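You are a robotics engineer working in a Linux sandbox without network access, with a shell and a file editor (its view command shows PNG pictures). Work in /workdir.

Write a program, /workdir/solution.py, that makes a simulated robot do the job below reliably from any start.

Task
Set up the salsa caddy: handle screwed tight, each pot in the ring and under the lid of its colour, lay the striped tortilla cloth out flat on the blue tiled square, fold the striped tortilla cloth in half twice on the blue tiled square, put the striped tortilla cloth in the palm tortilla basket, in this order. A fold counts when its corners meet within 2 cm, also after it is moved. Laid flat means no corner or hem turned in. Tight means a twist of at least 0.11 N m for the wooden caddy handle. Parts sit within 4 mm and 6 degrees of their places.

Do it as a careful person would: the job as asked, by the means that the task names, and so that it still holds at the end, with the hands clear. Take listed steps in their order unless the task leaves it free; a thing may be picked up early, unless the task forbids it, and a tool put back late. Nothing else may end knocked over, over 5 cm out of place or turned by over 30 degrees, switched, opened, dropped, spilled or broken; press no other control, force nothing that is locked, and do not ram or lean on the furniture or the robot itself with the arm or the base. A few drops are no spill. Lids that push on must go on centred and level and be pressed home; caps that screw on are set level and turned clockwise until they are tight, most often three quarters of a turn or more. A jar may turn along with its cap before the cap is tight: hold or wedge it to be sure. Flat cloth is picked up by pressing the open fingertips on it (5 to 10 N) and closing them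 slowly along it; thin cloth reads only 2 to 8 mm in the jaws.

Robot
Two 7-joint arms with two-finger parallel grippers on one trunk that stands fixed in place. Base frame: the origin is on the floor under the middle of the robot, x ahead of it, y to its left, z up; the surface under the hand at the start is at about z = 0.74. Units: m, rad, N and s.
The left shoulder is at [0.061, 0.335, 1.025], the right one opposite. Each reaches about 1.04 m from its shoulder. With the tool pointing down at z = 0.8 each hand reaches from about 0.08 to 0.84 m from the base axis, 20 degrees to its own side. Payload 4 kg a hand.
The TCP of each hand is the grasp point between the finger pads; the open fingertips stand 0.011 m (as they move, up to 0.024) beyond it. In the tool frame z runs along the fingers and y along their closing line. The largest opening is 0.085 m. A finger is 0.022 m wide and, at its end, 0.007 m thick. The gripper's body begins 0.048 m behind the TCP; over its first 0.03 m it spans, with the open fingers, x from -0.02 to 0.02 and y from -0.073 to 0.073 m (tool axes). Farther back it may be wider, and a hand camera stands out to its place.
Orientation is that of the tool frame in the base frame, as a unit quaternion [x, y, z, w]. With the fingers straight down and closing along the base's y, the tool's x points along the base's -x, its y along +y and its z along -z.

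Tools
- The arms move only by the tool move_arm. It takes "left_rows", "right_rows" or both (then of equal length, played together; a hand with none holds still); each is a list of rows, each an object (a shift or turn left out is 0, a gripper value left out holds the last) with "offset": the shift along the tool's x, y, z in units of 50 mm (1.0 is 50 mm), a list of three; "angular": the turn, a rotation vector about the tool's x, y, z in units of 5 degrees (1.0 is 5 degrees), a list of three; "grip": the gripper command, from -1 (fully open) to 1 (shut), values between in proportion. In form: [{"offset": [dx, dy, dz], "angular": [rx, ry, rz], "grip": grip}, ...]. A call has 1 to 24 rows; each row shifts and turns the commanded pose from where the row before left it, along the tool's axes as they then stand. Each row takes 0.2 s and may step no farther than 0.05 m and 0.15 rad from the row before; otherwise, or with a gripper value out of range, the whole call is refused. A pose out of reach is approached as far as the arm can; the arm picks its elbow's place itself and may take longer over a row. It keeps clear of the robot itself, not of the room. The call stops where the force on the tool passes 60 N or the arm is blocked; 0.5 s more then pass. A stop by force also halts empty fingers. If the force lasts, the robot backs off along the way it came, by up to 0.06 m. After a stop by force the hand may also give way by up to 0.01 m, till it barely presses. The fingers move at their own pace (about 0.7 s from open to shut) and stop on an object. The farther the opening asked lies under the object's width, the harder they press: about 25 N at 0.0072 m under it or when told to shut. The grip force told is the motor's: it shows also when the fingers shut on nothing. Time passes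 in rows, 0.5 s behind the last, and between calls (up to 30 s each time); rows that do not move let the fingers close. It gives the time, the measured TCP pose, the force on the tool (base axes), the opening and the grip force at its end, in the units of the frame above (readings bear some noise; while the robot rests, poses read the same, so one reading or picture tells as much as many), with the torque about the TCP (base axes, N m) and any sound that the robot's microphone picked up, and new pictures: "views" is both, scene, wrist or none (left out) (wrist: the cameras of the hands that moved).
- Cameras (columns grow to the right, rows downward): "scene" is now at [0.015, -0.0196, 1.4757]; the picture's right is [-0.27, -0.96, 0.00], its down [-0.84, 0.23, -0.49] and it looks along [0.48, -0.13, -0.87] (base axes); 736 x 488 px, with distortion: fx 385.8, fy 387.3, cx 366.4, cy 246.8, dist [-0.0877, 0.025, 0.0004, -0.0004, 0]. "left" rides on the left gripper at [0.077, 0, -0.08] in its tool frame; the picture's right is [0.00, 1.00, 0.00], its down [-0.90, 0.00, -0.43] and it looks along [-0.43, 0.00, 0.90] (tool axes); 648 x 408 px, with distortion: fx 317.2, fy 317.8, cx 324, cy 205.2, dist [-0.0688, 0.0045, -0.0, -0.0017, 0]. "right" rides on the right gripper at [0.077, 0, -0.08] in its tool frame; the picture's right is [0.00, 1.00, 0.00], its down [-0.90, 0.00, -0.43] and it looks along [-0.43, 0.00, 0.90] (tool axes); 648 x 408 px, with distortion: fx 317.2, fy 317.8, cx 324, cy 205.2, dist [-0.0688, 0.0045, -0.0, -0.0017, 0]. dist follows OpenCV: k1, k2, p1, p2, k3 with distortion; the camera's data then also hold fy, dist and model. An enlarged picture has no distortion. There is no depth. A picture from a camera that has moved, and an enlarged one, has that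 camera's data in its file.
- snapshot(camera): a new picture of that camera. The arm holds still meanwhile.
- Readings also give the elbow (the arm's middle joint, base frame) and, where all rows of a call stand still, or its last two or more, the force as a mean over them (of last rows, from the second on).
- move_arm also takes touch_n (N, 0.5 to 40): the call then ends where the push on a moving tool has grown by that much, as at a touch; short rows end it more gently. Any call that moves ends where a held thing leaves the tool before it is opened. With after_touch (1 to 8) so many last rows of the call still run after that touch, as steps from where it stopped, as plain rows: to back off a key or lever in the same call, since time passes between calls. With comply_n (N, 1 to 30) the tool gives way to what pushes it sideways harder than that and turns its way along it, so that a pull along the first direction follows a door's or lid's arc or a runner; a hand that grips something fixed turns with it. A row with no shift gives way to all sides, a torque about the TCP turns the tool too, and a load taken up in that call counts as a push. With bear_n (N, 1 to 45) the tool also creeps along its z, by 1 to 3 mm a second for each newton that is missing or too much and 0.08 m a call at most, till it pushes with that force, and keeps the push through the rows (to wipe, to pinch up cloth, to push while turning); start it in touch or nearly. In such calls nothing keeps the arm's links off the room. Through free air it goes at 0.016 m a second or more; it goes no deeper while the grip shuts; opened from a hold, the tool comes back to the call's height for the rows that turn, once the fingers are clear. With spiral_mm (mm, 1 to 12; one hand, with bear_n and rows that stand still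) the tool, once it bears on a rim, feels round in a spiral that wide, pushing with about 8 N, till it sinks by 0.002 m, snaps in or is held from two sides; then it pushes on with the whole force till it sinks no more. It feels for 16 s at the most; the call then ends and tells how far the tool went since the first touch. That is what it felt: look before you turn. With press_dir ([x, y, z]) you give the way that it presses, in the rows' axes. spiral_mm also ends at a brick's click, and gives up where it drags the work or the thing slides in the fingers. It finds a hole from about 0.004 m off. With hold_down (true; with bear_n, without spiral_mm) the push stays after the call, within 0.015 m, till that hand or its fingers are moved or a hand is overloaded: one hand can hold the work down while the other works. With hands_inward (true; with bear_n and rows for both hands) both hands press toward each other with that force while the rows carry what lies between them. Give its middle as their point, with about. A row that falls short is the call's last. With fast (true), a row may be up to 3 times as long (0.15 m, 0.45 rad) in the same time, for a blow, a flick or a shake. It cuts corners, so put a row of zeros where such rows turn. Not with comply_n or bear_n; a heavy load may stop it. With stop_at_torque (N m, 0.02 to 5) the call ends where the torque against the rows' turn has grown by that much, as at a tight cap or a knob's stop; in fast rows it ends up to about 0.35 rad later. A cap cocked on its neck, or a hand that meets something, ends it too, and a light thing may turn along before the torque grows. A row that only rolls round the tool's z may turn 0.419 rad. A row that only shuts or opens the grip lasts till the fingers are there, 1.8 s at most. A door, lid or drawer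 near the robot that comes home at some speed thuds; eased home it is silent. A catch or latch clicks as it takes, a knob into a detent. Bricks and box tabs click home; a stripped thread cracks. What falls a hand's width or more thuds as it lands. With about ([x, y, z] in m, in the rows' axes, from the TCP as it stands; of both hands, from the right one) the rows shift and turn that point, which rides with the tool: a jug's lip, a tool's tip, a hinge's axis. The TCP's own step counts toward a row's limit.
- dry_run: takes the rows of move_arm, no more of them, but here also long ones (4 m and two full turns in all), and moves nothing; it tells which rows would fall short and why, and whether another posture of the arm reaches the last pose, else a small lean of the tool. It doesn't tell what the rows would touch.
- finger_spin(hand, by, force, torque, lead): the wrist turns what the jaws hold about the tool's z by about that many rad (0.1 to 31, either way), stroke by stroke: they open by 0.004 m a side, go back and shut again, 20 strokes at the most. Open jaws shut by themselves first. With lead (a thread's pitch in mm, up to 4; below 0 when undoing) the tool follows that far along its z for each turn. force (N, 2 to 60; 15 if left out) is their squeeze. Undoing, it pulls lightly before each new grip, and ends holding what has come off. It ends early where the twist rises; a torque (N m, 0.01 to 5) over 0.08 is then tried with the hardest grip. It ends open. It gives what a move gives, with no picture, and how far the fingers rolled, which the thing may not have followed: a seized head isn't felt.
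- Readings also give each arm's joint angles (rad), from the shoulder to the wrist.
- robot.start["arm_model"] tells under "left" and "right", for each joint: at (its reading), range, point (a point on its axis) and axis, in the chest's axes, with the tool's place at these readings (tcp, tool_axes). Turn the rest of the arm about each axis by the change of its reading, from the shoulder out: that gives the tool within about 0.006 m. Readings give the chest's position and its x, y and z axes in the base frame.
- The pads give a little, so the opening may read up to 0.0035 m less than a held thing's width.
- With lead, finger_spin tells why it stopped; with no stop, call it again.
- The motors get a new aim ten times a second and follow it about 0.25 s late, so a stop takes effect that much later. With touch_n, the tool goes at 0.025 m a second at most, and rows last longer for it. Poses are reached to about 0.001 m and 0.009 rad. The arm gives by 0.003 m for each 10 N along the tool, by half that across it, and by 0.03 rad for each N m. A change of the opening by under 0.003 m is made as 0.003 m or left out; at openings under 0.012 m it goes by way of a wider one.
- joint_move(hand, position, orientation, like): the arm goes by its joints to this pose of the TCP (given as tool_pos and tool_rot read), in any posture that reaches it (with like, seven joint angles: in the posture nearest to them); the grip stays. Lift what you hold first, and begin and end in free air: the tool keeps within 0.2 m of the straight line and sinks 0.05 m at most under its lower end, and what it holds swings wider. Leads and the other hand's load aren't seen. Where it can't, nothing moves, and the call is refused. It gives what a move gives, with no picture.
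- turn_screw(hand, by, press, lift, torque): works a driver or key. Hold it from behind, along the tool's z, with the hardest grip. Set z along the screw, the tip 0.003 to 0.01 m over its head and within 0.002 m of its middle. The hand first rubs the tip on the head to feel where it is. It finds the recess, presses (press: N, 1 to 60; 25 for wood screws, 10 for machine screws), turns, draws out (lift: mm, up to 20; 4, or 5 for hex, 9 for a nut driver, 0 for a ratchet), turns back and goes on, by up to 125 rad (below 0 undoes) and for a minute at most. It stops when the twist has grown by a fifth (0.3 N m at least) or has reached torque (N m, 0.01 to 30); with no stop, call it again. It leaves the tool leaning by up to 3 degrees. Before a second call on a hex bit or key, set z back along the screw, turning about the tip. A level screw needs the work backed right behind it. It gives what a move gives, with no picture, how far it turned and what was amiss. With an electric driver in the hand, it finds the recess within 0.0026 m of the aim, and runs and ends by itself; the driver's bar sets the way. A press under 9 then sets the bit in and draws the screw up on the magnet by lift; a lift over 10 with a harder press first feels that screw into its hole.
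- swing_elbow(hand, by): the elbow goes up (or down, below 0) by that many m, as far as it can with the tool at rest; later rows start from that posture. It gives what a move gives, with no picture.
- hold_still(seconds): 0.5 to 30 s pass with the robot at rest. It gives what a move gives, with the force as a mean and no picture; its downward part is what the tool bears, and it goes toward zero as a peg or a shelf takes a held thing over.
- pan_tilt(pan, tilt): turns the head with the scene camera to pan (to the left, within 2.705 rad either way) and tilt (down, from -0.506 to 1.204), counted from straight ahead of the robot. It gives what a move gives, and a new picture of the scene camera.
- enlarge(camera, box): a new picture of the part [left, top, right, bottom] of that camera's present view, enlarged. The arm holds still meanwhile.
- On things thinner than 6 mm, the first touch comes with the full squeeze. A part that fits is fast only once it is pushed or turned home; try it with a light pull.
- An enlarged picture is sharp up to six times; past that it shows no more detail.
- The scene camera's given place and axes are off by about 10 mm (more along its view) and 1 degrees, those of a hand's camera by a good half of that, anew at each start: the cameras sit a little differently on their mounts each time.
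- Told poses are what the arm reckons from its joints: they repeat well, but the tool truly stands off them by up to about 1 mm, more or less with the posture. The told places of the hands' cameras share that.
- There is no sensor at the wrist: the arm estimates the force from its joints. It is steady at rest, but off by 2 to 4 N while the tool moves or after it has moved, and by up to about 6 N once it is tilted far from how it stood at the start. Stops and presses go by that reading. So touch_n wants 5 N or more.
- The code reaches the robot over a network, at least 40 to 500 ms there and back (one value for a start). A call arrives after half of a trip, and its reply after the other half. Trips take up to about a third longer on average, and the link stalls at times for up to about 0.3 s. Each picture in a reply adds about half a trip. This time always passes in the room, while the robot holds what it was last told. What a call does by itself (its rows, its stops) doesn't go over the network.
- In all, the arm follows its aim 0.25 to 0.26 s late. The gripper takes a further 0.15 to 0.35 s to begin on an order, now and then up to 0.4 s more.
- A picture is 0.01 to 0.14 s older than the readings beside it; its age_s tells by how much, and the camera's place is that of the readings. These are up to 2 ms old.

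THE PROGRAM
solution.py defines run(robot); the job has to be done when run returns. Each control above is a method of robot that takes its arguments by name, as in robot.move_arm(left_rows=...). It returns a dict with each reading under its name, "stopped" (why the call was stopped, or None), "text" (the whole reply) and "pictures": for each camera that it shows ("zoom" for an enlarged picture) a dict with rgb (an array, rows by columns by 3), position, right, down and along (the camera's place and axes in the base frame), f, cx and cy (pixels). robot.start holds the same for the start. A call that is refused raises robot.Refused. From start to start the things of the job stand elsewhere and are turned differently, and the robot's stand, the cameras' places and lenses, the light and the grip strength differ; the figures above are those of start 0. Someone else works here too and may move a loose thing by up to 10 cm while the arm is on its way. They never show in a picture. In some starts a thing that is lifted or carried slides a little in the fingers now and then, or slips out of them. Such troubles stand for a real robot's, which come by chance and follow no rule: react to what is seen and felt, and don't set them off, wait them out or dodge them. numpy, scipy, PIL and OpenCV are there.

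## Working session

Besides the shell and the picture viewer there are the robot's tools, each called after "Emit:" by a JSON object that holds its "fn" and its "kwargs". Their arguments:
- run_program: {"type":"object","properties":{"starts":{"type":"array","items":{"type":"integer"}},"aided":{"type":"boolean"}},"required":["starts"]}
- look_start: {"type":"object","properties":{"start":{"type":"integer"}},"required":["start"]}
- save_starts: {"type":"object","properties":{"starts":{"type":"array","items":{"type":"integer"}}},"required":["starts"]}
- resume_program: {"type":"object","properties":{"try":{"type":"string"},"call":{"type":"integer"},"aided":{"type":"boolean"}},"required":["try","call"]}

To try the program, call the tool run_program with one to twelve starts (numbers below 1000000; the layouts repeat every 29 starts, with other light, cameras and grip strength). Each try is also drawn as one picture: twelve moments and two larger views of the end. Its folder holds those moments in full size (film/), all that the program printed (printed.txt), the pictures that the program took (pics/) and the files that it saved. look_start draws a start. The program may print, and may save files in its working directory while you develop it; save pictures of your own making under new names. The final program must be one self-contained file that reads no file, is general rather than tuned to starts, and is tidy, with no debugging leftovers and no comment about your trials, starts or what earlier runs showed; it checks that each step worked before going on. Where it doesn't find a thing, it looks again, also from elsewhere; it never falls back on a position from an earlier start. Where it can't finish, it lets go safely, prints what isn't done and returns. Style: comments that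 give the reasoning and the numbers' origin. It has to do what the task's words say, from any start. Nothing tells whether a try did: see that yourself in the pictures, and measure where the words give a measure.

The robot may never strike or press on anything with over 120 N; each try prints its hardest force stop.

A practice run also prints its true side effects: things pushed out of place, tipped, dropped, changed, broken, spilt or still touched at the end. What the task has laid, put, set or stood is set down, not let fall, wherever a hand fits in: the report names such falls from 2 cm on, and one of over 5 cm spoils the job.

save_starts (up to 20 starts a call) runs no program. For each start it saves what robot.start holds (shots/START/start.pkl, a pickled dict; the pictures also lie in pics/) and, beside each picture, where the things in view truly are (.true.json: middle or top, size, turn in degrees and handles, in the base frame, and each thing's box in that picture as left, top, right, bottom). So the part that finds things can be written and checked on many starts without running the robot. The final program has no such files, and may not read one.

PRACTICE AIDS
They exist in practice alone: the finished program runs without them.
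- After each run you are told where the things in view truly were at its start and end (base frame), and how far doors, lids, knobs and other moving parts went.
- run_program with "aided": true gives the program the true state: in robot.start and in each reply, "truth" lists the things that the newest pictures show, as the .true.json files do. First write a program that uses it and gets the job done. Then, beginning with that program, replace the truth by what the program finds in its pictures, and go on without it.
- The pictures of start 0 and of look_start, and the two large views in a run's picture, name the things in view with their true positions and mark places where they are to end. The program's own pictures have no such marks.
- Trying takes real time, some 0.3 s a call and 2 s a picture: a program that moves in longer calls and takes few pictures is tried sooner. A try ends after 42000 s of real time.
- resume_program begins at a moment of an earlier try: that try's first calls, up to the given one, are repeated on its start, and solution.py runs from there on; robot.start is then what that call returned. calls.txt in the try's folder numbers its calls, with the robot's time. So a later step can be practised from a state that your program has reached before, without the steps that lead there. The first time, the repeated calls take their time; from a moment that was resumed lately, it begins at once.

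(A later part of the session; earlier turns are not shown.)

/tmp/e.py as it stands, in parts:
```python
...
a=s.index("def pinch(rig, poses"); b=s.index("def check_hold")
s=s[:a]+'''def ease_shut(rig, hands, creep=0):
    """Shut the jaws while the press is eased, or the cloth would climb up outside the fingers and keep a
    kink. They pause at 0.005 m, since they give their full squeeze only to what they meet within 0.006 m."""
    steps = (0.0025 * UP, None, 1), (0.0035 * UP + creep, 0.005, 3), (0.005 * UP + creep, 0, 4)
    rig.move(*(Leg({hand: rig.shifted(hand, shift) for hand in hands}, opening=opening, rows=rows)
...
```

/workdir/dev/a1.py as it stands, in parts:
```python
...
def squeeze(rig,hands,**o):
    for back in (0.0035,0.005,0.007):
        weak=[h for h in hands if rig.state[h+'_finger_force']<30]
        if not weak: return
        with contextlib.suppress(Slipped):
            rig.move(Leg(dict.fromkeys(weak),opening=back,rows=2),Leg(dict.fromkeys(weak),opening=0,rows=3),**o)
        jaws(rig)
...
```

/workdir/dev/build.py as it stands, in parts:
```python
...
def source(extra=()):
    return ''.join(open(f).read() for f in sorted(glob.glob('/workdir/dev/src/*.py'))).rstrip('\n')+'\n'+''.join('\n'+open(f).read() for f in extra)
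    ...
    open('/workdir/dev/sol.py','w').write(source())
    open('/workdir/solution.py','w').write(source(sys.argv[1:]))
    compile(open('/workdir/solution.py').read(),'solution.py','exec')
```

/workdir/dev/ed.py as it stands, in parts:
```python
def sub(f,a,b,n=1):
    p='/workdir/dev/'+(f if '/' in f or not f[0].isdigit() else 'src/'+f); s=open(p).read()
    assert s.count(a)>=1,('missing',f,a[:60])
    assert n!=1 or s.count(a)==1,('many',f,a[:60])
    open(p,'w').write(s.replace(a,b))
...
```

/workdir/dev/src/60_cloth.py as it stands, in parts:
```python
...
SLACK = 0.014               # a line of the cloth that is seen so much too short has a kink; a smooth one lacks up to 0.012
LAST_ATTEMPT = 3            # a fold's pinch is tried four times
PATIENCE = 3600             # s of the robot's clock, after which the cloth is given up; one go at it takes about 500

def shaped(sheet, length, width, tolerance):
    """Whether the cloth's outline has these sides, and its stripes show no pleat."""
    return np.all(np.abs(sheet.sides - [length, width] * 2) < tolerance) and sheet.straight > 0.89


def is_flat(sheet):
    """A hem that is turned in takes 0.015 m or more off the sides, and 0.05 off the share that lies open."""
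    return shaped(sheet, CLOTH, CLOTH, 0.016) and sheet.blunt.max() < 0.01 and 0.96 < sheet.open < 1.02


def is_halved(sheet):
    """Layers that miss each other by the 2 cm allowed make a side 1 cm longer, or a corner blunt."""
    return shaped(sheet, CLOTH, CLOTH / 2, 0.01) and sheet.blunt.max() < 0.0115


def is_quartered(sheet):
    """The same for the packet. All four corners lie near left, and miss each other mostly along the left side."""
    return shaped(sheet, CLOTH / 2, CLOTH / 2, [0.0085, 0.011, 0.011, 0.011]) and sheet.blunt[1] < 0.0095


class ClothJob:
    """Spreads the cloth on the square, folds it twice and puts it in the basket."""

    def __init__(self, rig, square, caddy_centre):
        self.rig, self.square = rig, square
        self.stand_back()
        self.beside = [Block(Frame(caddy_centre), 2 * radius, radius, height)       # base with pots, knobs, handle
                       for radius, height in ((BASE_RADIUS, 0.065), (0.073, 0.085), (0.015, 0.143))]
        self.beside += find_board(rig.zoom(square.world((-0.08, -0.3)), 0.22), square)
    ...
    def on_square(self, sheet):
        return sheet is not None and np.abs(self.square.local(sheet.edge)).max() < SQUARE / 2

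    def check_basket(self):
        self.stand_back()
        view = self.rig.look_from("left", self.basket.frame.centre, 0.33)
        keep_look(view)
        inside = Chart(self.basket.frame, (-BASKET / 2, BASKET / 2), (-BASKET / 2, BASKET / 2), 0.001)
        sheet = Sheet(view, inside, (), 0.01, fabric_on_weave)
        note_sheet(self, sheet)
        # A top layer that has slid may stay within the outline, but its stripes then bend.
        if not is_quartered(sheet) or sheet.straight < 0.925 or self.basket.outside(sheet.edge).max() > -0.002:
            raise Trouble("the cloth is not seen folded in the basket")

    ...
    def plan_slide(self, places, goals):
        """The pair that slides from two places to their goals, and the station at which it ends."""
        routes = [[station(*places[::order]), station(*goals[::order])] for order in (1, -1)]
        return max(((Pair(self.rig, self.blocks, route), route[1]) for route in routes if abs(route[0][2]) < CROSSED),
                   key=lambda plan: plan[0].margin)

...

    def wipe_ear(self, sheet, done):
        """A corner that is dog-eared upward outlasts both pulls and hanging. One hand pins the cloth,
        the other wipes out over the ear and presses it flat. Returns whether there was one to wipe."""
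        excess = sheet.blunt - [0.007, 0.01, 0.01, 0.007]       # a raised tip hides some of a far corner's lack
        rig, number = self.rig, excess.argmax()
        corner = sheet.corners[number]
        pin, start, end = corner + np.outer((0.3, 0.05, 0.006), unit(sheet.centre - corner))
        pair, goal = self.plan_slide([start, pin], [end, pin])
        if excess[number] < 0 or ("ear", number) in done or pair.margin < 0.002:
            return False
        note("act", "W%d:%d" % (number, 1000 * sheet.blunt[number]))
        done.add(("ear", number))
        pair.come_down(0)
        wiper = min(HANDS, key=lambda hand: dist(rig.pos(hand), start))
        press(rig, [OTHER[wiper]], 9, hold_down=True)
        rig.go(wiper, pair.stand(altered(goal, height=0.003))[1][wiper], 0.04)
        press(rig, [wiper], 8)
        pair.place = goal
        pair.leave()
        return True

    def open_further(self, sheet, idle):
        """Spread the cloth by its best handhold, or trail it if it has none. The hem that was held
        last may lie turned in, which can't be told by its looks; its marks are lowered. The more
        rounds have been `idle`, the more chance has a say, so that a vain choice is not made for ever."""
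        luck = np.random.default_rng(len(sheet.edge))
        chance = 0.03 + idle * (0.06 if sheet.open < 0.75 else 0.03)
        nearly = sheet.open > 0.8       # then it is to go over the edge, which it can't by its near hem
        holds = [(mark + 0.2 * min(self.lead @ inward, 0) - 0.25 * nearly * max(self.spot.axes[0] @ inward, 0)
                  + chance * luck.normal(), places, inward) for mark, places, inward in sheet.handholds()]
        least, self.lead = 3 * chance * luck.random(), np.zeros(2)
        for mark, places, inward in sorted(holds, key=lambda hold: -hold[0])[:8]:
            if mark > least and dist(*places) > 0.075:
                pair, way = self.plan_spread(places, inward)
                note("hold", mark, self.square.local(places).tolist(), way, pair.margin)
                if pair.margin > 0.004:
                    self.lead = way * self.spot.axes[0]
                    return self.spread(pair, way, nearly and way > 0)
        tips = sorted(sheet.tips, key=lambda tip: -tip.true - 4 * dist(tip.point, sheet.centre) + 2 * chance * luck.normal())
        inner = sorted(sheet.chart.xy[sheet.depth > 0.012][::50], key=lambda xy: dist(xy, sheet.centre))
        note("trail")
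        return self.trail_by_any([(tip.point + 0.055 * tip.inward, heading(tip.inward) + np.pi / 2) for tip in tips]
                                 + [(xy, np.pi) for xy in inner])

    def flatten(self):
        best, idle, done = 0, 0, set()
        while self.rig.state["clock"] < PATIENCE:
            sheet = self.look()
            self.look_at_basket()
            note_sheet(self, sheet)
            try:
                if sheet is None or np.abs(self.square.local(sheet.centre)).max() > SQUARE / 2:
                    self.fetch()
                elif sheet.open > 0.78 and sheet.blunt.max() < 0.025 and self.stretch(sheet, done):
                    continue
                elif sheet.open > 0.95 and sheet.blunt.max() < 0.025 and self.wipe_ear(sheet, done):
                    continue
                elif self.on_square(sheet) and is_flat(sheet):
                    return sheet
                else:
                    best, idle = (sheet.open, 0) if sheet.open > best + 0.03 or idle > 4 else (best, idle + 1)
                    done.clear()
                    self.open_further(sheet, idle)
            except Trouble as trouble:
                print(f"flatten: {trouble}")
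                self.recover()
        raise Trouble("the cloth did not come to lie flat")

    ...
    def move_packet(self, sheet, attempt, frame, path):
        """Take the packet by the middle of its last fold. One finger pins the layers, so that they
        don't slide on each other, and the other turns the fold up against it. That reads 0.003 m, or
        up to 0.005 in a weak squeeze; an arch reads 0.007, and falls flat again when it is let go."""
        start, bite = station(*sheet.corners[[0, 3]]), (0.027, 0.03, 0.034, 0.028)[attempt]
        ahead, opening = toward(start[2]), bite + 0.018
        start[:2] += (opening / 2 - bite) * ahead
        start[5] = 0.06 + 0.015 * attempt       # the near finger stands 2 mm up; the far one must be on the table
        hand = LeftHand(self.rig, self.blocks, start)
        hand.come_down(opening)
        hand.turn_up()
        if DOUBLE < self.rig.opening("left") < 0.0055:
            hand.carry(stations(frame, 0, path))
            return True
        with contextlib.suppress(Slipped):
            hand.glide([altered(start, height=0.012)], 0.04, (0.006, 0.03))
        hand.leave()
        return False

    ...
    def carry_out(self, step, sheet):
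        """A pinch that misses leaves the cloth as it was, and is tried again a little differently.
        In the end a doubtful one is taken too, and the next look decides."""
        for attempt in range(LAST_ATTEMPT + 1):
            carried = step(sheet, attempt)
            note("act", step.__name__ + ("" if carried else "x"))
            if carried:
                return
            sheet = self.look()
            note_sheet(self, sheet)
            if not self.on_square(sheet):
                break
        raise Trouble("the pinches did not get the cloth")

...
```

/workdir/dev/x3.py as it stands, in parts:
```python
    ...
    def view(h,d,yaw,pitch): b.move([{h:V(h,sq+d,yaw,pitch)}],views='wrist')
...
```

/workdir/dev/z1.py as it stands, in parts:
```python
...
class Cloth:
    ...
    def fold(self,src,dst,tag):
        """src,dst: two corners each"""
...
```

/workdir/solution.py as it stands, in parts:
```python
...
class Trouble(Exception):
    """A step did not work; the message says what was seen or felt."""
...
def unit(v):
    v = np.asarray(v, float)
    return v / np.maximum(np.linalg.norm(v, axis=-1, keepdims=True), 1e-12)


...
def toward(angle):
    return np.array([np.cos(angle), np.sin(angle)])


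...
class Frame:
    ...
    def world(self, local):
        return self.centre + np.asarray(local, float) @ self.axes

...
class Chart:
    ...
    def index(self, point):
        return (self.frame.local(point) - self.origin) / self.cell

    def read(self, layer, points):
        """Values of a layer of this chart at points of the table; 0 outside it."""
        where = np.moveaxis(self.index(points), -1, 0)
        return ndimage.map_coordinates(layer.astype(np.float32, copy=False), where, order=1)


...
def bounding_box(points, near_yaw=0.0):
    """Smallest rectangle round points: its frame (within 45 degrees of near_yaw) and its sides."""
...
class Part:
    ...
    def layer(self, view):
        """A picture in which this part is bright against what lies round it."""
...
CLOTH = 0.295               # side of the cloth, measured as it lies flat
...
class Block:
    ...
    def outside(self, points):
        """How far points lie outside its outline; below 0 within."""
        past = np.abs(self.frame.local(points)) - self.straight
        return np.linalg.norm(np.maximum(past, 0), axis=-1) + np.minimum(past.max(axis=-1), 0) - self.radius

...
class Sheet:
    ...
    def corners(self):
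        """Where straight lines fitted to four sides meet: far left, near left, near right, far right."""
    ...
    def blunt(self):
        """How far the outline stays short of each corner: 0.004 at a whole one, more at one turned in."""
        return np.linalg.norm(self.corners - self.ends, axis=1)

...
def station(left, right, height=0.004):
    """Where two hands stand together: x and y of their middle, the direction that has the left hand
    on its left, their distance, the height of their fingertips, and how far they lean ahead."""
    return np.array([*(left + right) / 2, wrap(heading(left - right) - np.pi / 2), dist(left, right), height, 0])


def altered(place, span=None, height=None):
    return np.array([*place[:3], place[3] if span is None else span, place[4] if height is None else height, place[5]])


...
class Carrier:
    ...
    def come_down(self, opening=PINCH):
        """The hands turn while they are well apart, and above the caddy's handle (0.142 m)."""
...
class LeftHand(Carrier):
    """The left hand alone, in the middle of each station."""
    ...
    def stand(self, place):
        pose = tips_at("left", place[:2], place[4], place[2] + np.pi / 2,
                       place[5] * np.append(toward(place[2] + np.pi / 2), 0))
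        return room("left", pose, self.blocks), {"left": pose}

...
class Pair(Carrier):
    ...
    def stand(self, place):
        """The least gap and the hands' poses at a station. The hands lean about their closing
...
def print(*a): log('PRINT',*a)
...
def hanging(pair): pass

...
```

View /workdir/view/a.png

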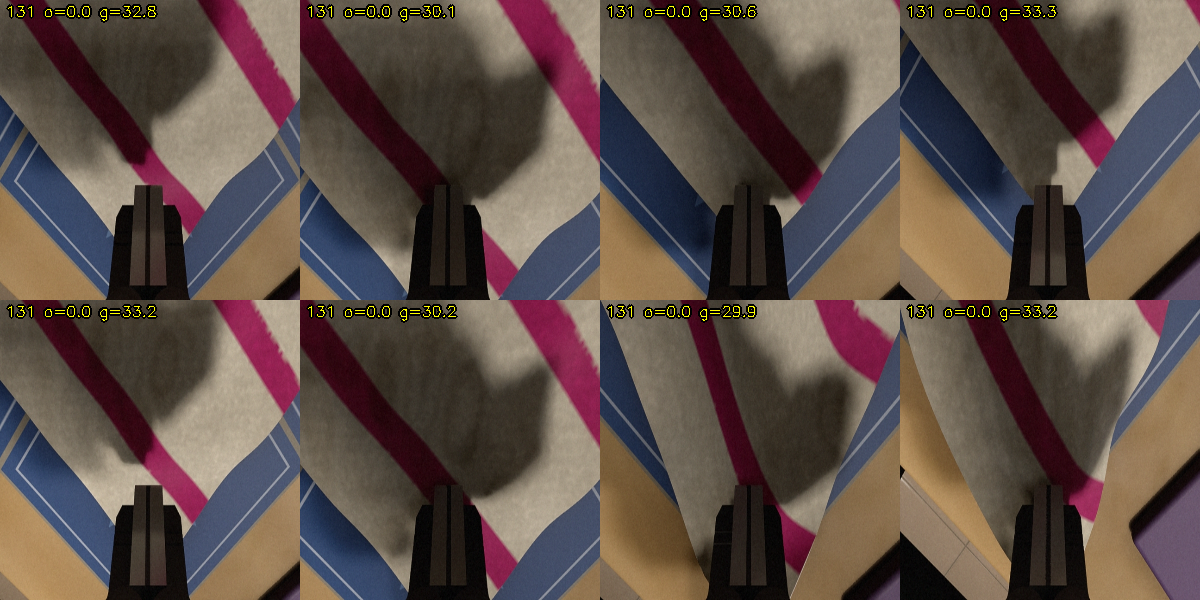

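```bash
cd /workdir/dev; cat > e1.py <<'E'
from ed import *
f='src/60_cloth.py'
s=open(f).read()
def cut(a,b,new):
    global s
    i=s.index(a); j=s.index(b,i); s=s[:i]+new+s[j:]
cut("LAST_ATTEMPT = 3","def shaped",'''# How blunt whole corners may look; at the far ones, a raised tip hides some of what is lacking.
WHOLE_CORNERS = np.array([0.008, 0.01, 0.01, 0.008])
LAST_ATTEMPT = 3            # a fold's pinch is tried four times
PATIENCE = 4400             # s of the robot's clock: about 600 for the caddy, and 500 for each go at the cloth


''')
cut("def is_flat","def is_halved",'''def is_flat(sheet, wiped):
    """A hem that is turned in takes 0.015 m or more off the sides, and 0.05 off the share that lies open.
    A kinked tip that has been `wiped` outward still slants up, and so looks blunter."""
    whole = np.all(sheet.blunt < WHOLE_CORNERS + 0.006 * wiped)
    return whole and shaped(sheet, CLOTH, CLOTH, 0.016) and 0.96 < sheet.open < 1.02


''')
cut("class ClothJob","class ClothJob",'''def is_neat(sheet):
    """The stricter test for a close view. A top layer that has slid may stay within the outline, but its
    stripes then bend or run askew, or the outline leaves the near left corner of its box empty."""
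    box, size = bounding_box(sheet.edge, sheet.chart.frame.yaw)
    lack = np.linalg.norm(sheet.edge - box.world(size / 2 * [-1, 1]), axis=1).min()
    return is_quartered(sheet) and sheet.straight > 0.925 and np.median(sheet.hem) > 0.8 and lack < 0.0075


''')
cut("        # A top layer that has slid may stay within the outline, but its stripes then bend.","            raise Trouble(\"the cloth is not seen folded",'''        if not is_neat(sheet) or self.basket.outside(sheet.edge).max() > -0.002:
''')
cut("    def wipe_ear","        pair.come_down(0)\n",'''    def wipe_ear(self, sheet, done):
        """A corner that is kinked up and inward outlasts both pulls and hanging. One hand pins the cloth, and
        the other brushes the ear outward, lightly, lest it hook on. Returns whether there was one to wipe."""
        excess = sheet.blunt - WHOLE_CORNERS
        rig, corner = self.rig, sheet.corners[excess.argmax()]
        pin, start, end = corner + np.outer((0.3, 0.05, 0.006), unit(sheet.centre - corner))
        pair, goal = self.plan_slide([start, pin], [end, pin])
        if not 0 <= excess.max() < 0.015 or "ear" in done or pair.margin < 0.002:
            return False
        done.add("ear")
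''')
s=s.replace("pair.stand(altered(goal, height=0.003))[1][wiper]","pair.stand(goal)[1][wiper]")
s=s.replace('''        rounds have been `idle`, the more chance has a say, so that a vain choice is not made for ever."""''','''        rounds have been `idle`, the more chance has a say, so that a vain choice is not made for ever;
        and a packet that three rounds have not opened is trailed."""''')
s=s.replace('''        least, self.lead = 3 * chance * luck.random(), np.zeros(2)
''','''        least = np.inf if idle == 3 and sheet.open < 0.3 else 3 * chance * luck.random()
        self.lead = np.zeros(2)
''')
s=s.replace('''    def flatten(self):
''','''    def flatten(self):
        """Look, and do what the cloth needs most, until it is seen flat on the square."""
''')
s=s.replace("elif sheet.open > 0.95 and sheet.blunt.max() < 0.025 and self.wipe_ear(sheet, done):","elif sheet.open > 0.95 and idle > 0 and self.wipe_ear(sheet, done):")
s=s.replace("and is_flat(sheet):",'and is_flat(sheet, "ear" in done):')
cut('''        """Take the packet by the middle of its last fold.''',"        hand = LeftHand(",'''        """Take the packet by the middle of its last fold, so that a pad lies on its top and on its bottom layer.
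        That reads 0.003 m, or up to 0.005 in a weak squeeze. A bite of over 0.03 m pleats the top layer."""
        start, bite, opening = station(*sheet.corners[[0, 3]]), 0.026 + 0.001 * attempt, 0.045
        start[:2] += (opening / 2 - bite) * toward(start[2])
        start[5] = 0.06         # the near finger stands 2 mm up on the layers; the far one must be on the table
''')
s=s.replace('''        """A pinch that misses leaves the cloth as it was, and is tried again a little differently.
        In the end a doubtful one is taken too, and the next look decides."""''','''        """A pinch that misses leaves the cloth much as it was, and is tried again a little differently."""''')
s=s.replace('''            if not self.on_square(sheet):
                break
''','''            if not self.on_square(sheet):
                break
''')
open(f,'w').write(s)
E
python3 e1.py; cat > clean.py <<'E'
import re,build
L=[l for l in build.source().split('\n') if not re.match(r'\s*(note|note_sheet|keep_look|peek|hanging)\(',l)]
s='\n'.join(L); s=re.sub(r'\n+(# -{20})',r'\n\n\n\1',s)
compile(s,'solution.py','exec'); open('/workdir/solution.py','w').write(s)
E
python3 clean.py; cd /workdir; wc solution.py; grep -nE "note|peek|keep_look|truth|TRUTH|open\(|trial|\bstarts?\b [0-9]|earlier run|layout [0-9]" solution.py; awk 'length>125' solution.py | wc -l; python3 - <<'E'
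import ast,re,symtable,builtins
s=open('/workdir/solution.py').read(); t=ast.parse(s)
names=[n.name for n in ast.walk(t) if isinstance(n,(ast.FunctionDef,ast.ClassDef))]+[x.id for n in t.body if isinstance(n,ast.Assign) for x in ast.walk(n.targets[0]) if isinstance(x,ast.Name)]
print('unused',[n for n in names if len(re.findall(r'\b'+n+r'\b',s))<2])
g={}; exec(s,g)
def walk(st):
    for y in st.get_symbols():
        if y.is_global() and y.is_referenced() and y.get_name() not in g and not hasattr(builtins,y.get_name()): print('undefined',y.get_name(),st.get_name())
    for c in st.get_children(): walk(c)
walk(symtable.symtable(s,'s','exec'))
for f in ast.walk(t):
    if isinstance(f,ast.FunctionDef):
        st={n.id for n in ast.walk(f) if isinstance(n,ast.Name) and isinstance(n.ctx,ast.Store)}|{a.arg for a in f.args.args}
        ld={n.id for n in ast.walk(f) if isinstance(n,ast.Name) and isinstance(n.ctx,ast.Load)}
        if st-ld-{'_','self'}: print('unused local',f.name,st-ld-{'_','self'})
E
sed -n 1,32p solution.py
```

```text
  1999  13183 105699 solution.py
4
unused ['__str__']
undefined hand top
"""Set up the salsa caddy, then spread, fold and put away the tortilla cloth."""
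import contextlib
import functools
import itertools

import cv2
import numpy as np
from scipy import ndimage
from scipy.optimize import least_squares
from scipy.spatial.transform import Rotation

cv2.setNumThreads(1)

TABLE = 0.74                # height of the work top, from the task
UP = np.array([0.0, 0.0, 1.0])
HANDS = ("left", "right")
SIDE = {"left": 1, "right": -1}
OTHER = {"left": "right", "right": "left"}


class Trouble(Exception):
    """A step did not work; the message says what was seen or felt."""


class Slipped(Trouble):
    """What a hand held has left it."""


class FellShort(Trouble):
    """An arm did not get all the way to a pose."""
```

```bash
cd /workdir; ls; wc -l solution.py; grep -n "PATIENCE" solution.py; ls runs | tail -5; nproc
```

```text
dev
pics
runs
shots
solution.py
start0
view
1999 solution.py
1534:PATIENCE = 4400             # s of the robot's clock: about 600 for the caddy, and 500 for each go at the cloth
1801:        while self.rig.state["clock"] < PATIENCE:
1936:        while self.rig.state["clock"] < PATIENCE:
127_start278
128_start278
129_start278
130_start223
131_start223
2
```

```bash
cd /workdir; sed -n 1500,1999p solution.py
```

```text
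        self.margin, self.flips = max(options)

    def stand(self, place):
        """The least gap and the hands' poses at a station. The hands lean about their closing
        lines, no more than keeps them 0.015 m off each other and off what stands about."""
        frame, leans = Frame(place[:2], place[2]), np.arange(-0.45, 0.46, 0.05)
        yaws = place[2] + np.add(self.flips, (-np.pi / 2, np.pi / 2))
        poses = [[tips_at(hand, frame.world((0, SIDE[hand] * place[3] / 2)), place[4], yaw,
                          lean * pointing_down(yaw)[:, 1] + place[5] * np.append(frame.axes[1], 0))
                  for lean in leans] for hand, yaw in zip(HANDS, yaws)]
        left, right = (np.array([hand_balls(hand, pose) for pose in side]) for hand, side in zip(HANDS, poses))
        left, right = left[:, None, :, None], right[None, :, None, :]
        between = (np.linalg.norm(left[..., :3] - right[..., :3], axis=-1) - left[..., 3] - right[..., 3]).min(axis=(2, 3))
        free = np.minimum.outer(*([room(hand, pose, self.blocks) for pose in side] for hand, side in zip(HANDS, poses)))
        gaps, slant = np.minimum(np.minimum(between, free), 0.015), np.add.outer(leans ** 2, leans ** 2)
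        best = np.unravel_index(np.argmax(gaps - 0.04 * slant), gaps.shape)
        return gaps[best] - 0.01 * slant[best], {hand: side[number] for hand, side, number in zip(HANDS, poses, best)}


# ---------------------------------------------------------------- the cloth's steps

# Ways of laying hanging cloth down, as (x from where its middle is to lie, height of the fingertips).
# They begin at a shallow slope, so that the lower hem is dragged into trailing, and go on at
# 45 degrees, at which the cloth neither slides nor piles up.
LAY_WHOLE = [(-0.18, 0.258), (-0.09, 0.218), (0.058, 0.055), (0.088, 0.025), (0.076, 0.004)]
# A loose layer or a curled corner that lands on the slippery tiles tucks under all the same. Drawn
# up over the table's front edge, 0.215 m from the square's middle, or the basket's rim, it must trail.
WHOLE_OVER_EDGE = [(-0.255, 0.29, 0.3), (-0.255, 0.19, 0.3), (-0.09, 0.13), (0.05, 0.04)] + LAY_WHOLE[-2:]
FOLD_OVER_EDGE = [(-0.245, 0.175, 0.4), (-0.245, 0.06, 0.4), (-0.19, 0.025, 0.4), (0.04, 0.012, 0.4)]
LAY_IN_BASKET = [(-0.135, 0.2), (-0.135, 0.145), (-0.025, 0.095), (0.057, 0.022), (0.066, 0.013)]
SLACK = 0.014               # a line of the cloth that is seen so much too short has a kink; a smooth one lacks up to 0.012
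# How blunt whole corners may look; at the far ones, a raised tip hides some of what is lacking.
WHOLE_CORNERS = np.array([0.008, 0.01, 0.01, 0.008])
LAST_ATTEMPT = 3            # a fold's pinch is tried four times
PATIENCE = 4400             # s of the robot's clock: about 600 for the caddy, and 500 for each go at the cloth


def shaped(sheet, length, width, tolerance):
    """Whether the cloth's outline has these sides, and its stripes show no pleat."""
    return np.all(np.abs(sheet.sides - [length, width] * 2) < tolerance) and sheet.straight > 0.89


def is_flat(sheet, wiped):
    """A hem that is turned in takes 0.015 m or more off the sides, and 0.05 off the share that lies open.
    A kinked tip that has been `wiped` outward still slants up, and so looks blunter."""
    whole = np.all(sheet.blunt < WHOLE_CORNERS + 0.006 * wiped)
    return whole and shaped(sheet, CLOTH, CLOTH, 0.016) and 0.96 < sheet.open < 1.02


def is_halved(sheet):
    """Layers that miss each other by the 2 cm allowed make a side 1 cm longer, or a corner blunt."""
    return shaped(sheet, CLOTH, CLOTH / 2, 0.01) and sheet.blunt.max() < 0.0115


def is_quartered(sheet):
    """The same for the packet. All four corners lie near left, and miss each other mostly along the left side."""
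    return shaped(sheet, CLOTH / 2, CLOTH / 2, [0.0085, 0.011, 0.011, 0.011]) and sheet.blunt[1] < 0.0095


def is_neat(sheet):
    """The stricter test for a close view. A top layer that has slid may stay within the outline, but its
    stripes then bend or run askew, or the outline leaves the near left corner of its box empty."""
    box, size = bounding_box(sheet.edge, sheet.chart.frame.yaw)
    lack = np.linalg.norm(sheet.edge - box.world(size / 2 * [-1, 1]), axis=1).min()
    return is_quartered(sheet) and sheet.straight > 0.925 and np.median(sheet.hem) > 0.8 and lack < 0.0075


class ClothJob:
    """Spreads the cloth on the square, folds it twice and puts it in the basket."""

    def __init__(self, rig, square, caddy_centre):
        self.rig, self.square = rig, square
        self.stand_back()
        self.beside = [Block(Frame(caddy_centre), 2 * radius, radius, height)       # base with pots, knobs, handle
                       for radius, height in ((BASE_RADIUS, 0.065), (0.073, 0.085), (0.015, 0.143))]
        self.beside += find_board(rig.zoom(square.world((-0.08, -0.3)), 0.22), square)
        # The cloth has 0.027 m to spare on each side of the square; use them to leave the fingers room.
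        hem = square.world(np.linspace((-CLOTH / 2, -CLOTH / 2), (CLOTH / 2, -CLOTH / 2), 30))
        crowding = 0.045 - min(block.outside(hem).min() for block in self.beside)
        self.spot = Frame(square.world((0, np.clip(crowding, 0, 0.014))), square.yaw)
        self.basket, self.goes = None, 0
        self.lead = np.zeros(2)     # the side at which the hem that was held last has come to lie

    @property
    def blocks(self):
        """What the hands must keep off: also all that stands 0.055 m or more behind the square."""
        return self.beside + [self.basket, Block(Frame(self.square.world((0.53, 0)), self.square.yaw), 0.6, 0, 0.27)]

    # ---- looking

    def stand_back(self):
        """Take both hands out of the head's view of the square."""
        rig = self.rig
        if min(rig.pos(hand)[2] for hand in HANDS) < TABLE + 0.19:
            rig.move(Leg({hand: within_reach(hand, *rig.raised(hand, 0.2)) for hand in HANDS}))
        rig.move(Leg({hand: reaching(hand, above((0.46, 0.6 * self.square.centre[1] + 0.38 * SIDE[hand]), 0.31), np.pi)
                      for hand in HANDS}))
        for hand in HANDS:
            rig.unwind(hand)

    def views_of(self, xy):
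        """Views of a place left of the square: the head's, then the left hand's from two sides."""
        yield self.rig.zoom(xy, 0.3)
        for shift in (0.0, 0.08):
            yield self.rig.look_from("left", xy + (shift, -shift), 0.45)

    def look_at_basket(self):
        near = self.square.world((-0.06, 0.32))
        for view in self.views_of(near):
            self.basket = find_basket(view, near)
            if self.basket:
                return
        raise Trouble("the basket was not seen")

    def look(self):
        """The cloth on and about the square, or None if it is not there."""
        self.stand_back()
        view = self.rig.zoom(self.square.world((0.02, 0.02)), 0.29)
        try:
            return Sheet(view, Chart(self.square, (-0.21, 0.25), (-0.25, 0.3), 0.0015), self.beside)
        except Trouble:
            return None

    def on_square(self, sheet):
        return sheet is not None and np.abs(self.square.local(sheet.edge)).max() < SQUARE / 2

    def check_basket(self):
        self.stand_back()
        view = self.rig.look_from("left", self.basket.frame.centre, 0.33)
        inside = Chart(self.basket.frame, (-BASKET / 2, BASKET / 2), (-BASKET / 2, BASKET / 2), 0.001)
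        sheet = Sheet(view, inside, (), 0.01, fabric_on_weave)
        if not is_neat(sheet) or self.basket.outside(sheet.edge).max() > -0.002:
            raise Trouble("the cloth is not seen folded in the basket")

    # ---- spreading

    def trail(self, xy, yaw, opening=PINCH):
        """Hang the cloth up by one place and drag it down across the square, which draws a corner out behind."""
        rig, hand = self.rig, "left"
        rig.move(Leg({hand: tips_at(hand, xy, 0.17, yaw)}, opening=opening), Leg({hand: tips_at(hand, xy, 0.014, yaw)}, 0.12))
        if not pinch(rig, {hand: tips_at(hand, xy, 0, yaw)}):
            raise Trouble("the pinch got no cloth")
        rig.go(hand, tips_at(hand, xy + 0.1 * (self.spot.centre - xy), 0.32, yaw), 0.18)
        self.drag_down(hand)

    def drag_down(self, hand):
        start, end = self.spot.world([(-0.15, -0.07), (0.12, 0.1)])
        yaw = np.pi - 0.6 * SIDE[hand]
        self.rig.move(Leg({hand: tips_at(hand, self.spot.world((0.03, 0.08)), 0.41, yaw)}, 0.18),
                      Leg({hand: tips_at(hand, start, 0.39, yaw)}, 0.12))
        check_hold(self.rig, [hand])
        self.rig.move(*(Leg({hand: tips_at(hand, start + share * (end - start), 0.39 - 0.38 * share, yaw)}, 0.15)
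                        for share in (0.25, 0.5, 0.75, 1)))
        self.rig.move(Leg({hand: None}, opening=PINCH, rows=4), Leg({hand: tips_at(hand, end, 0.2, yaw)}, 0.15))

    def trail_by_any(self, grips, opening=PINCH):
        """Trail the cloth by the first of these (place, yaw) at which the left hand has room."""
        for xy, yaw in grips:
            for turn in sorted((yaw, yaw + np.pi), key=lambda angle: abs(wrist_turn("left", xy, angle))):
                if room("left", tips_at("left", xy, 0, turn), self.blocks) > 0.012 and abs(wrist_turn("left", xy, turn)) < 2.7:
                    return self.trail(xy, turn, opening)
        raise Trouble("there is no room for a hand at the cloth")

    def fetch(self):
        """Bring the cloth to the square from wherever it lies."""
        chart = Chart(self.square, (-0.22, 0.45), (-0.3, 0.6), 0.002)
        for view in self.views_of(self.square.world((0.12, 0.33))):
            stripes = find_stripes(view, chart, 0.03)
            if stripes is not None:
                break
        else:
            raise Trouble("the cloth was not seen")
        # Seen from straight above, the heap's unknown height no longer shifts it.
        closer = find_stripes(self.rig.look_from("left", stripes.mean(axis=0), 0.33), chart, 0.03)
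        stripes = stripes if closer is None else closer
        middle = stripes.mean(axis=0) + 0.015 * unit(self.square.centre - stripes.mean(axis=0))
        self.trail_by_any(((xy, np.pi) for xy in [middle] + sorted(stripes[::10], key=lambda xy: dist(xy, middle))), 0.05)

    def plan_spread(self, places, inward):
        """The pair that takes the cloth by two places, and the direction (+1: away from the robot)
        in which it is then laid: the held hem goes first, so that its tuck opens outward."""
        plans = []
        for left, right in (places, places[::-1]):
            start = station(left, right)
            way = -np.sign(toward(start[2]) @ inward)
            if abs(start[2]) < CROSSED:
                route = stations(self.spot, start[3], [(-0.19 * way, 0.3), (0.12 * way, 0.004)])
                plans.append((Pair(self.rig, self.blocks, [start] + route), way))
        return max(plans, key=lambda plan: plan[0].margin + 0.002 * plan[1])

    def spread(self, pair, way, over_edge):
        """Hang the cloth up by two places, draw it taut between them and lay it down on the square."""
        rig, span = self.rig, pair.place[3]
        pair.come_down()
        if not pair.pinch():
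            pair.smooth_out(pair.place)
            raise Trouble("a pinch got no cloth")
        hang = np.hypot(CLOTH, CLOTH - span)        # down to the farthest corner
        pair.lift(0.16, stations(self.spot, span, [(-0.04 * way, hang + 0.02)])[0])
        if span < CLOTH - 2 * INSET - 0.015:
            taut = pair.glide([altered(pair.place, CLOTH - 2 * INSET)], 0.015, touch_n=5)
            span = dist(*(rig.pos(hand) + fingertips(0) * rig.rot(hand)[:, 2] for hand in HANDS)) - 0.01 * taut
            check_hold(rig, HANDS)
            pair.glide([altered(pair.place, span)])
        path = [(way * x, z) for x, z in [(-0.19, hang - 0.008)] + LAY_WHOLE]
        pair.glide(stations(self.spot, span, WHOLE_OVER_EDGE if over_edge else path))
        check_hold(rig, HANDS)
        # The last step back has brushed the hem outward; the hands go on and apart as they open.
        pair.smooth_out(stations(self.spot, span + 0.008, [(0.12 * way, 0.004)])[0])

    def pulls(self, sheet):
        """For each hem and diagonal: its number, how much it needs a pull, the places to press on,
        and where these must go to have it taut."""
        for side in range(4):
            ends = [side, (side + 1) % 4]
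            first, second = sheet.corners[ends]
            hem, outward = Frame(first, heading(second - first)), toward(self.spot.yaw + (side + 1) * np.pi / 2)
            local = hem.local(sheet.edge)
            reach = local[np.abs(local[:, 1]) < 0.016, 0]
            low, high = reach.min(), reach.max()
            places = hem.world([(low - 0.003, 0.012), (high + 0.003, 0.012)])       # on its outermost 8 mm
            shares = 0.003 + np.maximum([low, dist(first, second) - high], 0)       # the blunter end goes farther
            apart = np.clip(CLOTH + 0.006 - (high - low), 0.012, 0.045) * shares / shares.sum() * [-1, 1]
            # A hem is also drawn out toward its place, the more urgently if the opposite one lies beyond its own.
            short = CLOTH / 2 - 0.012 - (places - self.spot.centre) @ outward
            beyond = np.max((self.spot.centre - sheet.ends) @ outward) - CLOTH / 2
            yield (side, max(CLOTH - dist(*sheet.ends[ends]), beyond - 0.006), places,
                   places + np.outer(apart, hem.axes[0]) - np.outer(np.maximum(short, 0.002), hem.axes[1]))
        # Unequal diagonals make the first fold's halves miss each other lengthwise; the bend that they take
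        # acts like 4 mm more on the first one. The shorter one is pulled after all hems.
        skew = dist(*sheet.corners[::2]) - dist(*sheet.corners[1::2]) + 0.004
        ends = sheet.ends[int(skew > 0)::2]
        lack, outward = np.clip(np.sqrt(2) * CLOTH - dist(*ends), 0.008, 0.024), unit(ends - ends[::-1])
        for inset in (0.005, 0.025):
            yield 4, SLACK * (abs(skew) > 0.007), ends - inset * outward, ends + (lack / 2 - inset) * outward

    def plan_slide(self, places, goals):
        """The pair that slides from two places to their goals, and the station at which it ends."""
        routes = [[station(*places[::order]), station(*goals[::order])] for order in (1, -1)]
        return max(((Pair(self.rig, self.blocks, route), route[1]) for route in routes if abs(route[0][2]) < CROSSED),
                   key=lambda plan: plan[0].margin)

    def stretch(self, sheet, done):
        """Make the most needed pull that is not yet `done`. That takes out pleats, and the kinks that
        pinches leave near corners, which no hanging undoes. Returns whether there was one to make."""
        for line, need, places, goals in sorted(self.pulls(sheet), key=lambda pull: -pull[1]):
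            if need >= SLACK and line not in done:
                pair, end = self.plan_slide(places, goals)
                if pair.margin > 0.002:
                    done.add(line)
                    pair.come_down(0.005)
                    pair.slide(end, 9)
                    pair.leave()
                    return True
        return False

    def wipe_ear(self, sheet, done):
        """A corner that is kinked up and inward outlasts both pulls and hanging. One hand pins the cloth, and
        the other brushes the ear outward, lightly, lest it hook on. Returns whether there was one to wipe."""
        excess = sheet.blunt - WHOLE_CORNERS
        rig, corner = self.rig, sheet.corners[excess.argmax()]
        pin, start, end = corner + np.outer((0.3, 0.05, 0.006), unit(sheet.centre - corner))
        pair, goal = self.plan_slide([start, pin], [end, pin])
        if not 0 <= excess.max() < 0.015 or "ear" in done or pair.margin < 0.002:
            return False
        done.add("ear")
        pair.come_down(0)
        wiper = min(HANDS, key=lambda hand: dist(rig.pos(hand), start))
        press(rig, [OTHER[wiper]], 9, hold_down=True)
        rig.go(wiper, pair.stand(goal)[1][wiper], 0.04)
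        press(rig, [wiper], 8)
        pair.place = goal
        pair.leave()
        return True

    def open_further(self, sheet, idle):
        """Spread the cloth by its best handhold, or trail it if it has none. The hem that was held
        last may lie turned in, which can't be told by its looks; its marks are lowered. The more
        rounds have been `idle`, the more chance has a say, so that a vain choice is not made for ever;
        and a packet that three rounds have not opened is trailed."""
        luck = np.random.default_rng(len(sheet.edge))
        chance = 0.03 + idle * (0.06 if sheet.open < 0.75 else 0.03)
        nearly = sheet.open > 0.8       # then it is to go over the edge, which it can't by its near hem
        holds = [(mark + 0.2 * min(self.lead @ inward, 0) - 0.25 * nearly * max(self.spot.axes[0] @ inward, 0)
                  + chance * luck.normal(), places, inward) for mark, places, inward in sheet.handholds()]
        least = np.inf if idle == 3 and sheet.open < 0.3 else 3 * chance * luck.random()
        self.lead = np.zeros(2)
        for mark, places, inward in sorted(holds, key=lambda hold: -hold[0])[:8]:
            if mark > least and dist(*places) > 0.075:
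                pair, way = self.plan_spread(places, inward)
                if pair.margin > 0.004:
                    self.lead = way * self.spot.axes[0]
                    return self.spread(pair, way, nearly and way > 0)
        tips = sorted(sheet.tips, key=lambda tip: -tip.true - 4 * dist(tip.point, sheet.centre) + 2 * chance * luck.normal())
        inner = sorted(sheet.chart.xy[sheet.depth > 0.012][::50], key=lambda xy: dist(xy, sheet.centre))
        return self.trail_by_any([(tip.point + 0.055 * tip.inward, heading(tip.inward) + np.pi / 2) for tip in tips]
                                 + [(xy, np.pi) for xy in inner])

    def flatten(self):
        """Look, and do what the cloth needs most, until it is seen flat on the square."""
        best, idle, done = 0, 0, set()
        while self.rig.state["clock"] < PATIENCE:
            sheet = self.look()
            self.look_at_basket()
            try:
                if sheet is None or np.abs(self.square.local(sheet.centre)).max() > SQUARE / 2:
                    self.fetch()
                elif sheet.open > 0.78 and sheet.blunt.max() < 0.025 and self.stretch(sheet, done):
                    continue
                elif sheet.open > 0.95 and idle > 0 and self.wipe_ear(sheet, done):
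                    continue
                elif self.on_square(sheet) and is_flat(sheet, "ear" in done):
                    return sheet
                else:
                    best, idle = (sheet.open, 0) if sheet.open > best + 0.03 or idle > 4 else (best, idle + 1)
                    done.clear()
                    self.open_further(sheet, idle)
            except Trouble as trouble:
                print(f"flatten: {trouble}")
                self.recover()
        raise Trouble("the cloth did not come to lie flat")

    def recover(self):
        """After a slip or a stop: lay down what a hand still holds, and free both hands."""
        rig = self.rig
        holding = [hand for hand in HANDS if HELD < rig.opening(hand) < 0.011 and rig.pos(hand)[2] > TABLE + 0.07][:1]
        free = [hand for hand in HANDS if hand not in holding]
        rig.move(Leg(dict.fromkeys(free), opening=PINCH, rows=4))
        with contextlib.suppress(FellShort):
            rig.move(Leg({hand: within_reach(hand, *rig.raised(hand, 0.3 if holding else 0.2)) for hand in HANDS}))
            apart = np.append(rig.pos("left")[:2] - rig.pos("right")[:2], 0)
            shift = unit(apart) * max(0.0, 0.28 - np.linalg.norm(apart)) / len(free)
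            rig.move(Leg({hand: within_reach(hand, *rig.shifted(hand, SIDE[hand] * shift)) for hand in free}))
        for hand in free:
            rig.home(hand)
        for hand in holding:
            self.drag_down(hand)

    # ---- folding

    def double_over(self, start, paths, opening, least=0, **how):
        """Pinch the cloth at a station, let it hang from there, and lay it down along the paths,
        each of which comes with its frame. If a pinch misses, or the left one is thinner than `least`,
        the ridge is smoothed out again instead. Returns whether the cloth was carried."""
        route = [place for frame, path in paths for place in stations(frame, start[3] - 0.001, path)]
        pair = Pair(self.rig, self.blocks, [start, route[0], altered(route[-1], height=0.05)])
        pair.come_down(opening)
        held = pair.pinch(**how) and self.rig.opening("left") > least
        if held and least and not pair.tug(least):
            held, opening = False, opening + 0.025
        if held:
            pair.carry(route)
        else:
            pair.smooth_out(start, min(opening + 0.01, OPEN))
        return held

    def fold_first(self, sheet, attempt):
        """A pinch holds the cloth doubled, so a hem that is carried over comes down turned in.
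        Instead the cloth is pinched on the line of the fold: its halves then hang side by side,
        and are laid down together."""
        left, right = sheet.corners[[0, 1]].mean(axis=0), sheet.corners[[2, 3]].mean(axis=0)
        inset = (0.024, 0.021, 0.027)[self.goes % 3]        # varied, so that a miss is not repeated for ever
        start = station(left + inset * unit(right - left), right + inset * unit(left - right))
        # They take a bend to the right about their inner end, which brings the next fold across the robot.
        pivot, yaw = self.square.world((-0.125, -0.1)), self.square.yaw
        bend = [Frame(pivot + 0.14 * toward(yaw + np.pi / 2 - turn), yaw - turn) for turn in np.linspace(0, 1.2, 7)]
        paths = [(Frame(self.square.world((0, 0.04)), yaw), FOLD_OVER_EDGE[:2]),
                 *((frame, [(0, 0.04, 0.2)]) for frame in bend), (bend[-1], [(0.035, 0.012, 0.1)])]
        return self.double_over(start, paths, PINCH + 0.004 * attempt)

    def fold_second(self, sheet, attempt):
        """The left side is the open one. The fingers hardly drag the lower layer there; it gets into the
        pinch only if that is well in from the hem, and is pressed on firmly till the jaws are shut."""
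        left, right = sheet.corners[[0, 1]].mean(axis=0), sheet.corners[[2, 3]].mean(axis=0)
        start = station(left + 0.029 * unit(right - left), right + 0.016 * unit(left - right))
        return self.double_over(start, [(self.spot, FOLD_OVER_EDGE)], PINCH + 0.002 * attempt,
                                DOUBLE * (attempt < LAST_ATTEMPT), force=10 + 2 * attempt, rest=0)

    def move_packet(self, sheet, attempt, frame, path):
        """Take the packet by the middle of its last fold, so that a pad lies on its top and on its bottom layer.
        That reads 0.003 m, or up to 0.005 in a weak squeeze. A bite of over 0.03 m pleats the top layer."""
        start, bite, opening = station(*sheet.corners[[0, 3]]), 0.026 + 0.001 * attempt, 0.045
        start[:2] += (opening / 2 - bite) * toward(start[2])
        start[5] = 0.06         # the near finger stands 2 mm up on the layers; the far one must be on the table
        hand = LeftHand(self.rig, self.blocks, start)
        hand.come_down(opening)
        hand.turn_up()
        if DOUBLE < self.rig.opening("left") < 0.0055:
            hand.carry(stations(frame, 0, path))
            return True
        with contextlib.suppress(Slipped):
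            hand.glide([altered(start, height=0.012)], 0.04, (0.006, 0.03))
        hand.leave()
        return False

    def straighten(self, sheet, attempt):
        """Hanging the packet up once more evens out layers that have only landed badly."""
        return self.move_packet(sheet, attempt, self.spot, FOLD_OVER_EDGE)

    def put_away(self, sheet, attempt):
        self.look_at_basket()
        return self.move_packet(sheet, attempt, self.basket.frame, LAY_IN_BASKET)

    def carry_out(self, step, sheet):
        """A pinch that misses leaves the cloth much as it was, and is tried again a little differently."""
        for attempt in range(LAST_ATTEMPT + 1):
            carried = step(sheet, attempt)
            if carried:
                return
            sheet = self.look()
            if not self.on_square(sheet):
                break
        raise Trouble("the pinches did not get the cloth")

    def work_on_square(self, step, sheet):
        """The cloth as it is seen after a step that is to leave it on the square."""
        self.carry_out(step, sheet)
        sheet = self.look()
        if not self.on_square(sheet):
            raise Trouble("the cloth is not on the square after a fold")
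        return sheet

    def go_through(self):
        sheet = self.work_on_square(self.fold_first, self.flatten())
        if not is_halved(sheet):
            raise Trouble("the corners do not meet after the first fold")
        sheet = self.work_on_square(self.fold_second, sheet)
        if not is_quartered(sheet) and sheet.open < 0.29:
            sheet = self.work_on_square(self.straighten, sheet)
        if not is_quartered(sheet):
            raise Trouble("the corners do not meet after the second fold")
        self.carry_out(self.put_away, sheet)
        self.check_basket()

    def do(self):
        """Layers can't be shifted one by one, so after any miss the cloth is spread out anew."""
        while self.rig.state["clock"] < PATIENCE:
            try:
                return self.go_through()
            except Trouble as trouble:
                print(f"cloth: {trouble}")
                self.goes += 1
                self.recover()
        raise Trouble("the time for the cloth is up")


# ---------------------------------------------------------------- the job

def find_workplace(rig):
    """Find the tiled square with the head, then use its stars to calibrate all three cameras."""
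    for hand in HANDS:
        rig.home(hand)
    for aim in ((0.5, 0.0), (0.5, 0.25), (0.5, -0.25), (0.8, 0.0)):
        square = find_square(rig.turn_head(np.array(aim)))
        if square:
            break
    else:
        raise Trouble("the blue tiled square was not seen")
    rig.turn_head(square.world((0, 0.05)))
    views = [rig.zoom(square.centre, 0.25)]
    for hand in HANDS:
        views += [rig.look_from(hand, square.world((x, y * SIDE[hand])), height, np.pi + turn * SIDE[hand])
                  for x, y, height, turn in ((0, 0.03, 0.4, 1.57), (0, 0.15, 0.36, 0), (0.04, 0, 0.3, 0),
                                             (0, -0.15, 0.36, 0), (0, 0, 0.4, -1.57))]
        rig.home(hand)
    square, rig.mounts = calibrate(views, square)
    return square


def persist(step, *arguments, tries=5):
    """Run a step, which looks anew each time, until it works."""
    for left in range(tries - 1, -1, -1):
        try:
            return step(*arguments)
        except Trouble as trouble:
            print(f"{step.__name__}: {trouble}")
            if not left:
                raise


def run(robot):
    rig = Rig(robot)
    undone = ["handle", *(f"{colour} {kind}" for kind in ("pot", "lid") for colour in COLOURS), "cloth"]
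    try:
        square = persist(find_workplace, rig)
        caddy = Caddy(rig, square)
        persist(caddy.mount_handle)
        undone.remove("handle")
        for colour, kind in itertools.product(persist(caddy.order), ("pot", "lid")):
            persist(caddy.place, kind, colour)
            undone.remove(f"{colour} {kind}")
        rig.home(caddy.hand)
        persist(ClothJob(rig, square, caddy.layout.stud).do)
        undone.remove("cloth")
    except Trouble:
        print("Not done:", ", ".join(undone))
    for hand in HANDS:
        with contextlib.suppress(Trouble):
            rig.go(hand, opening=OPEN)
            rig.home(hand)
```

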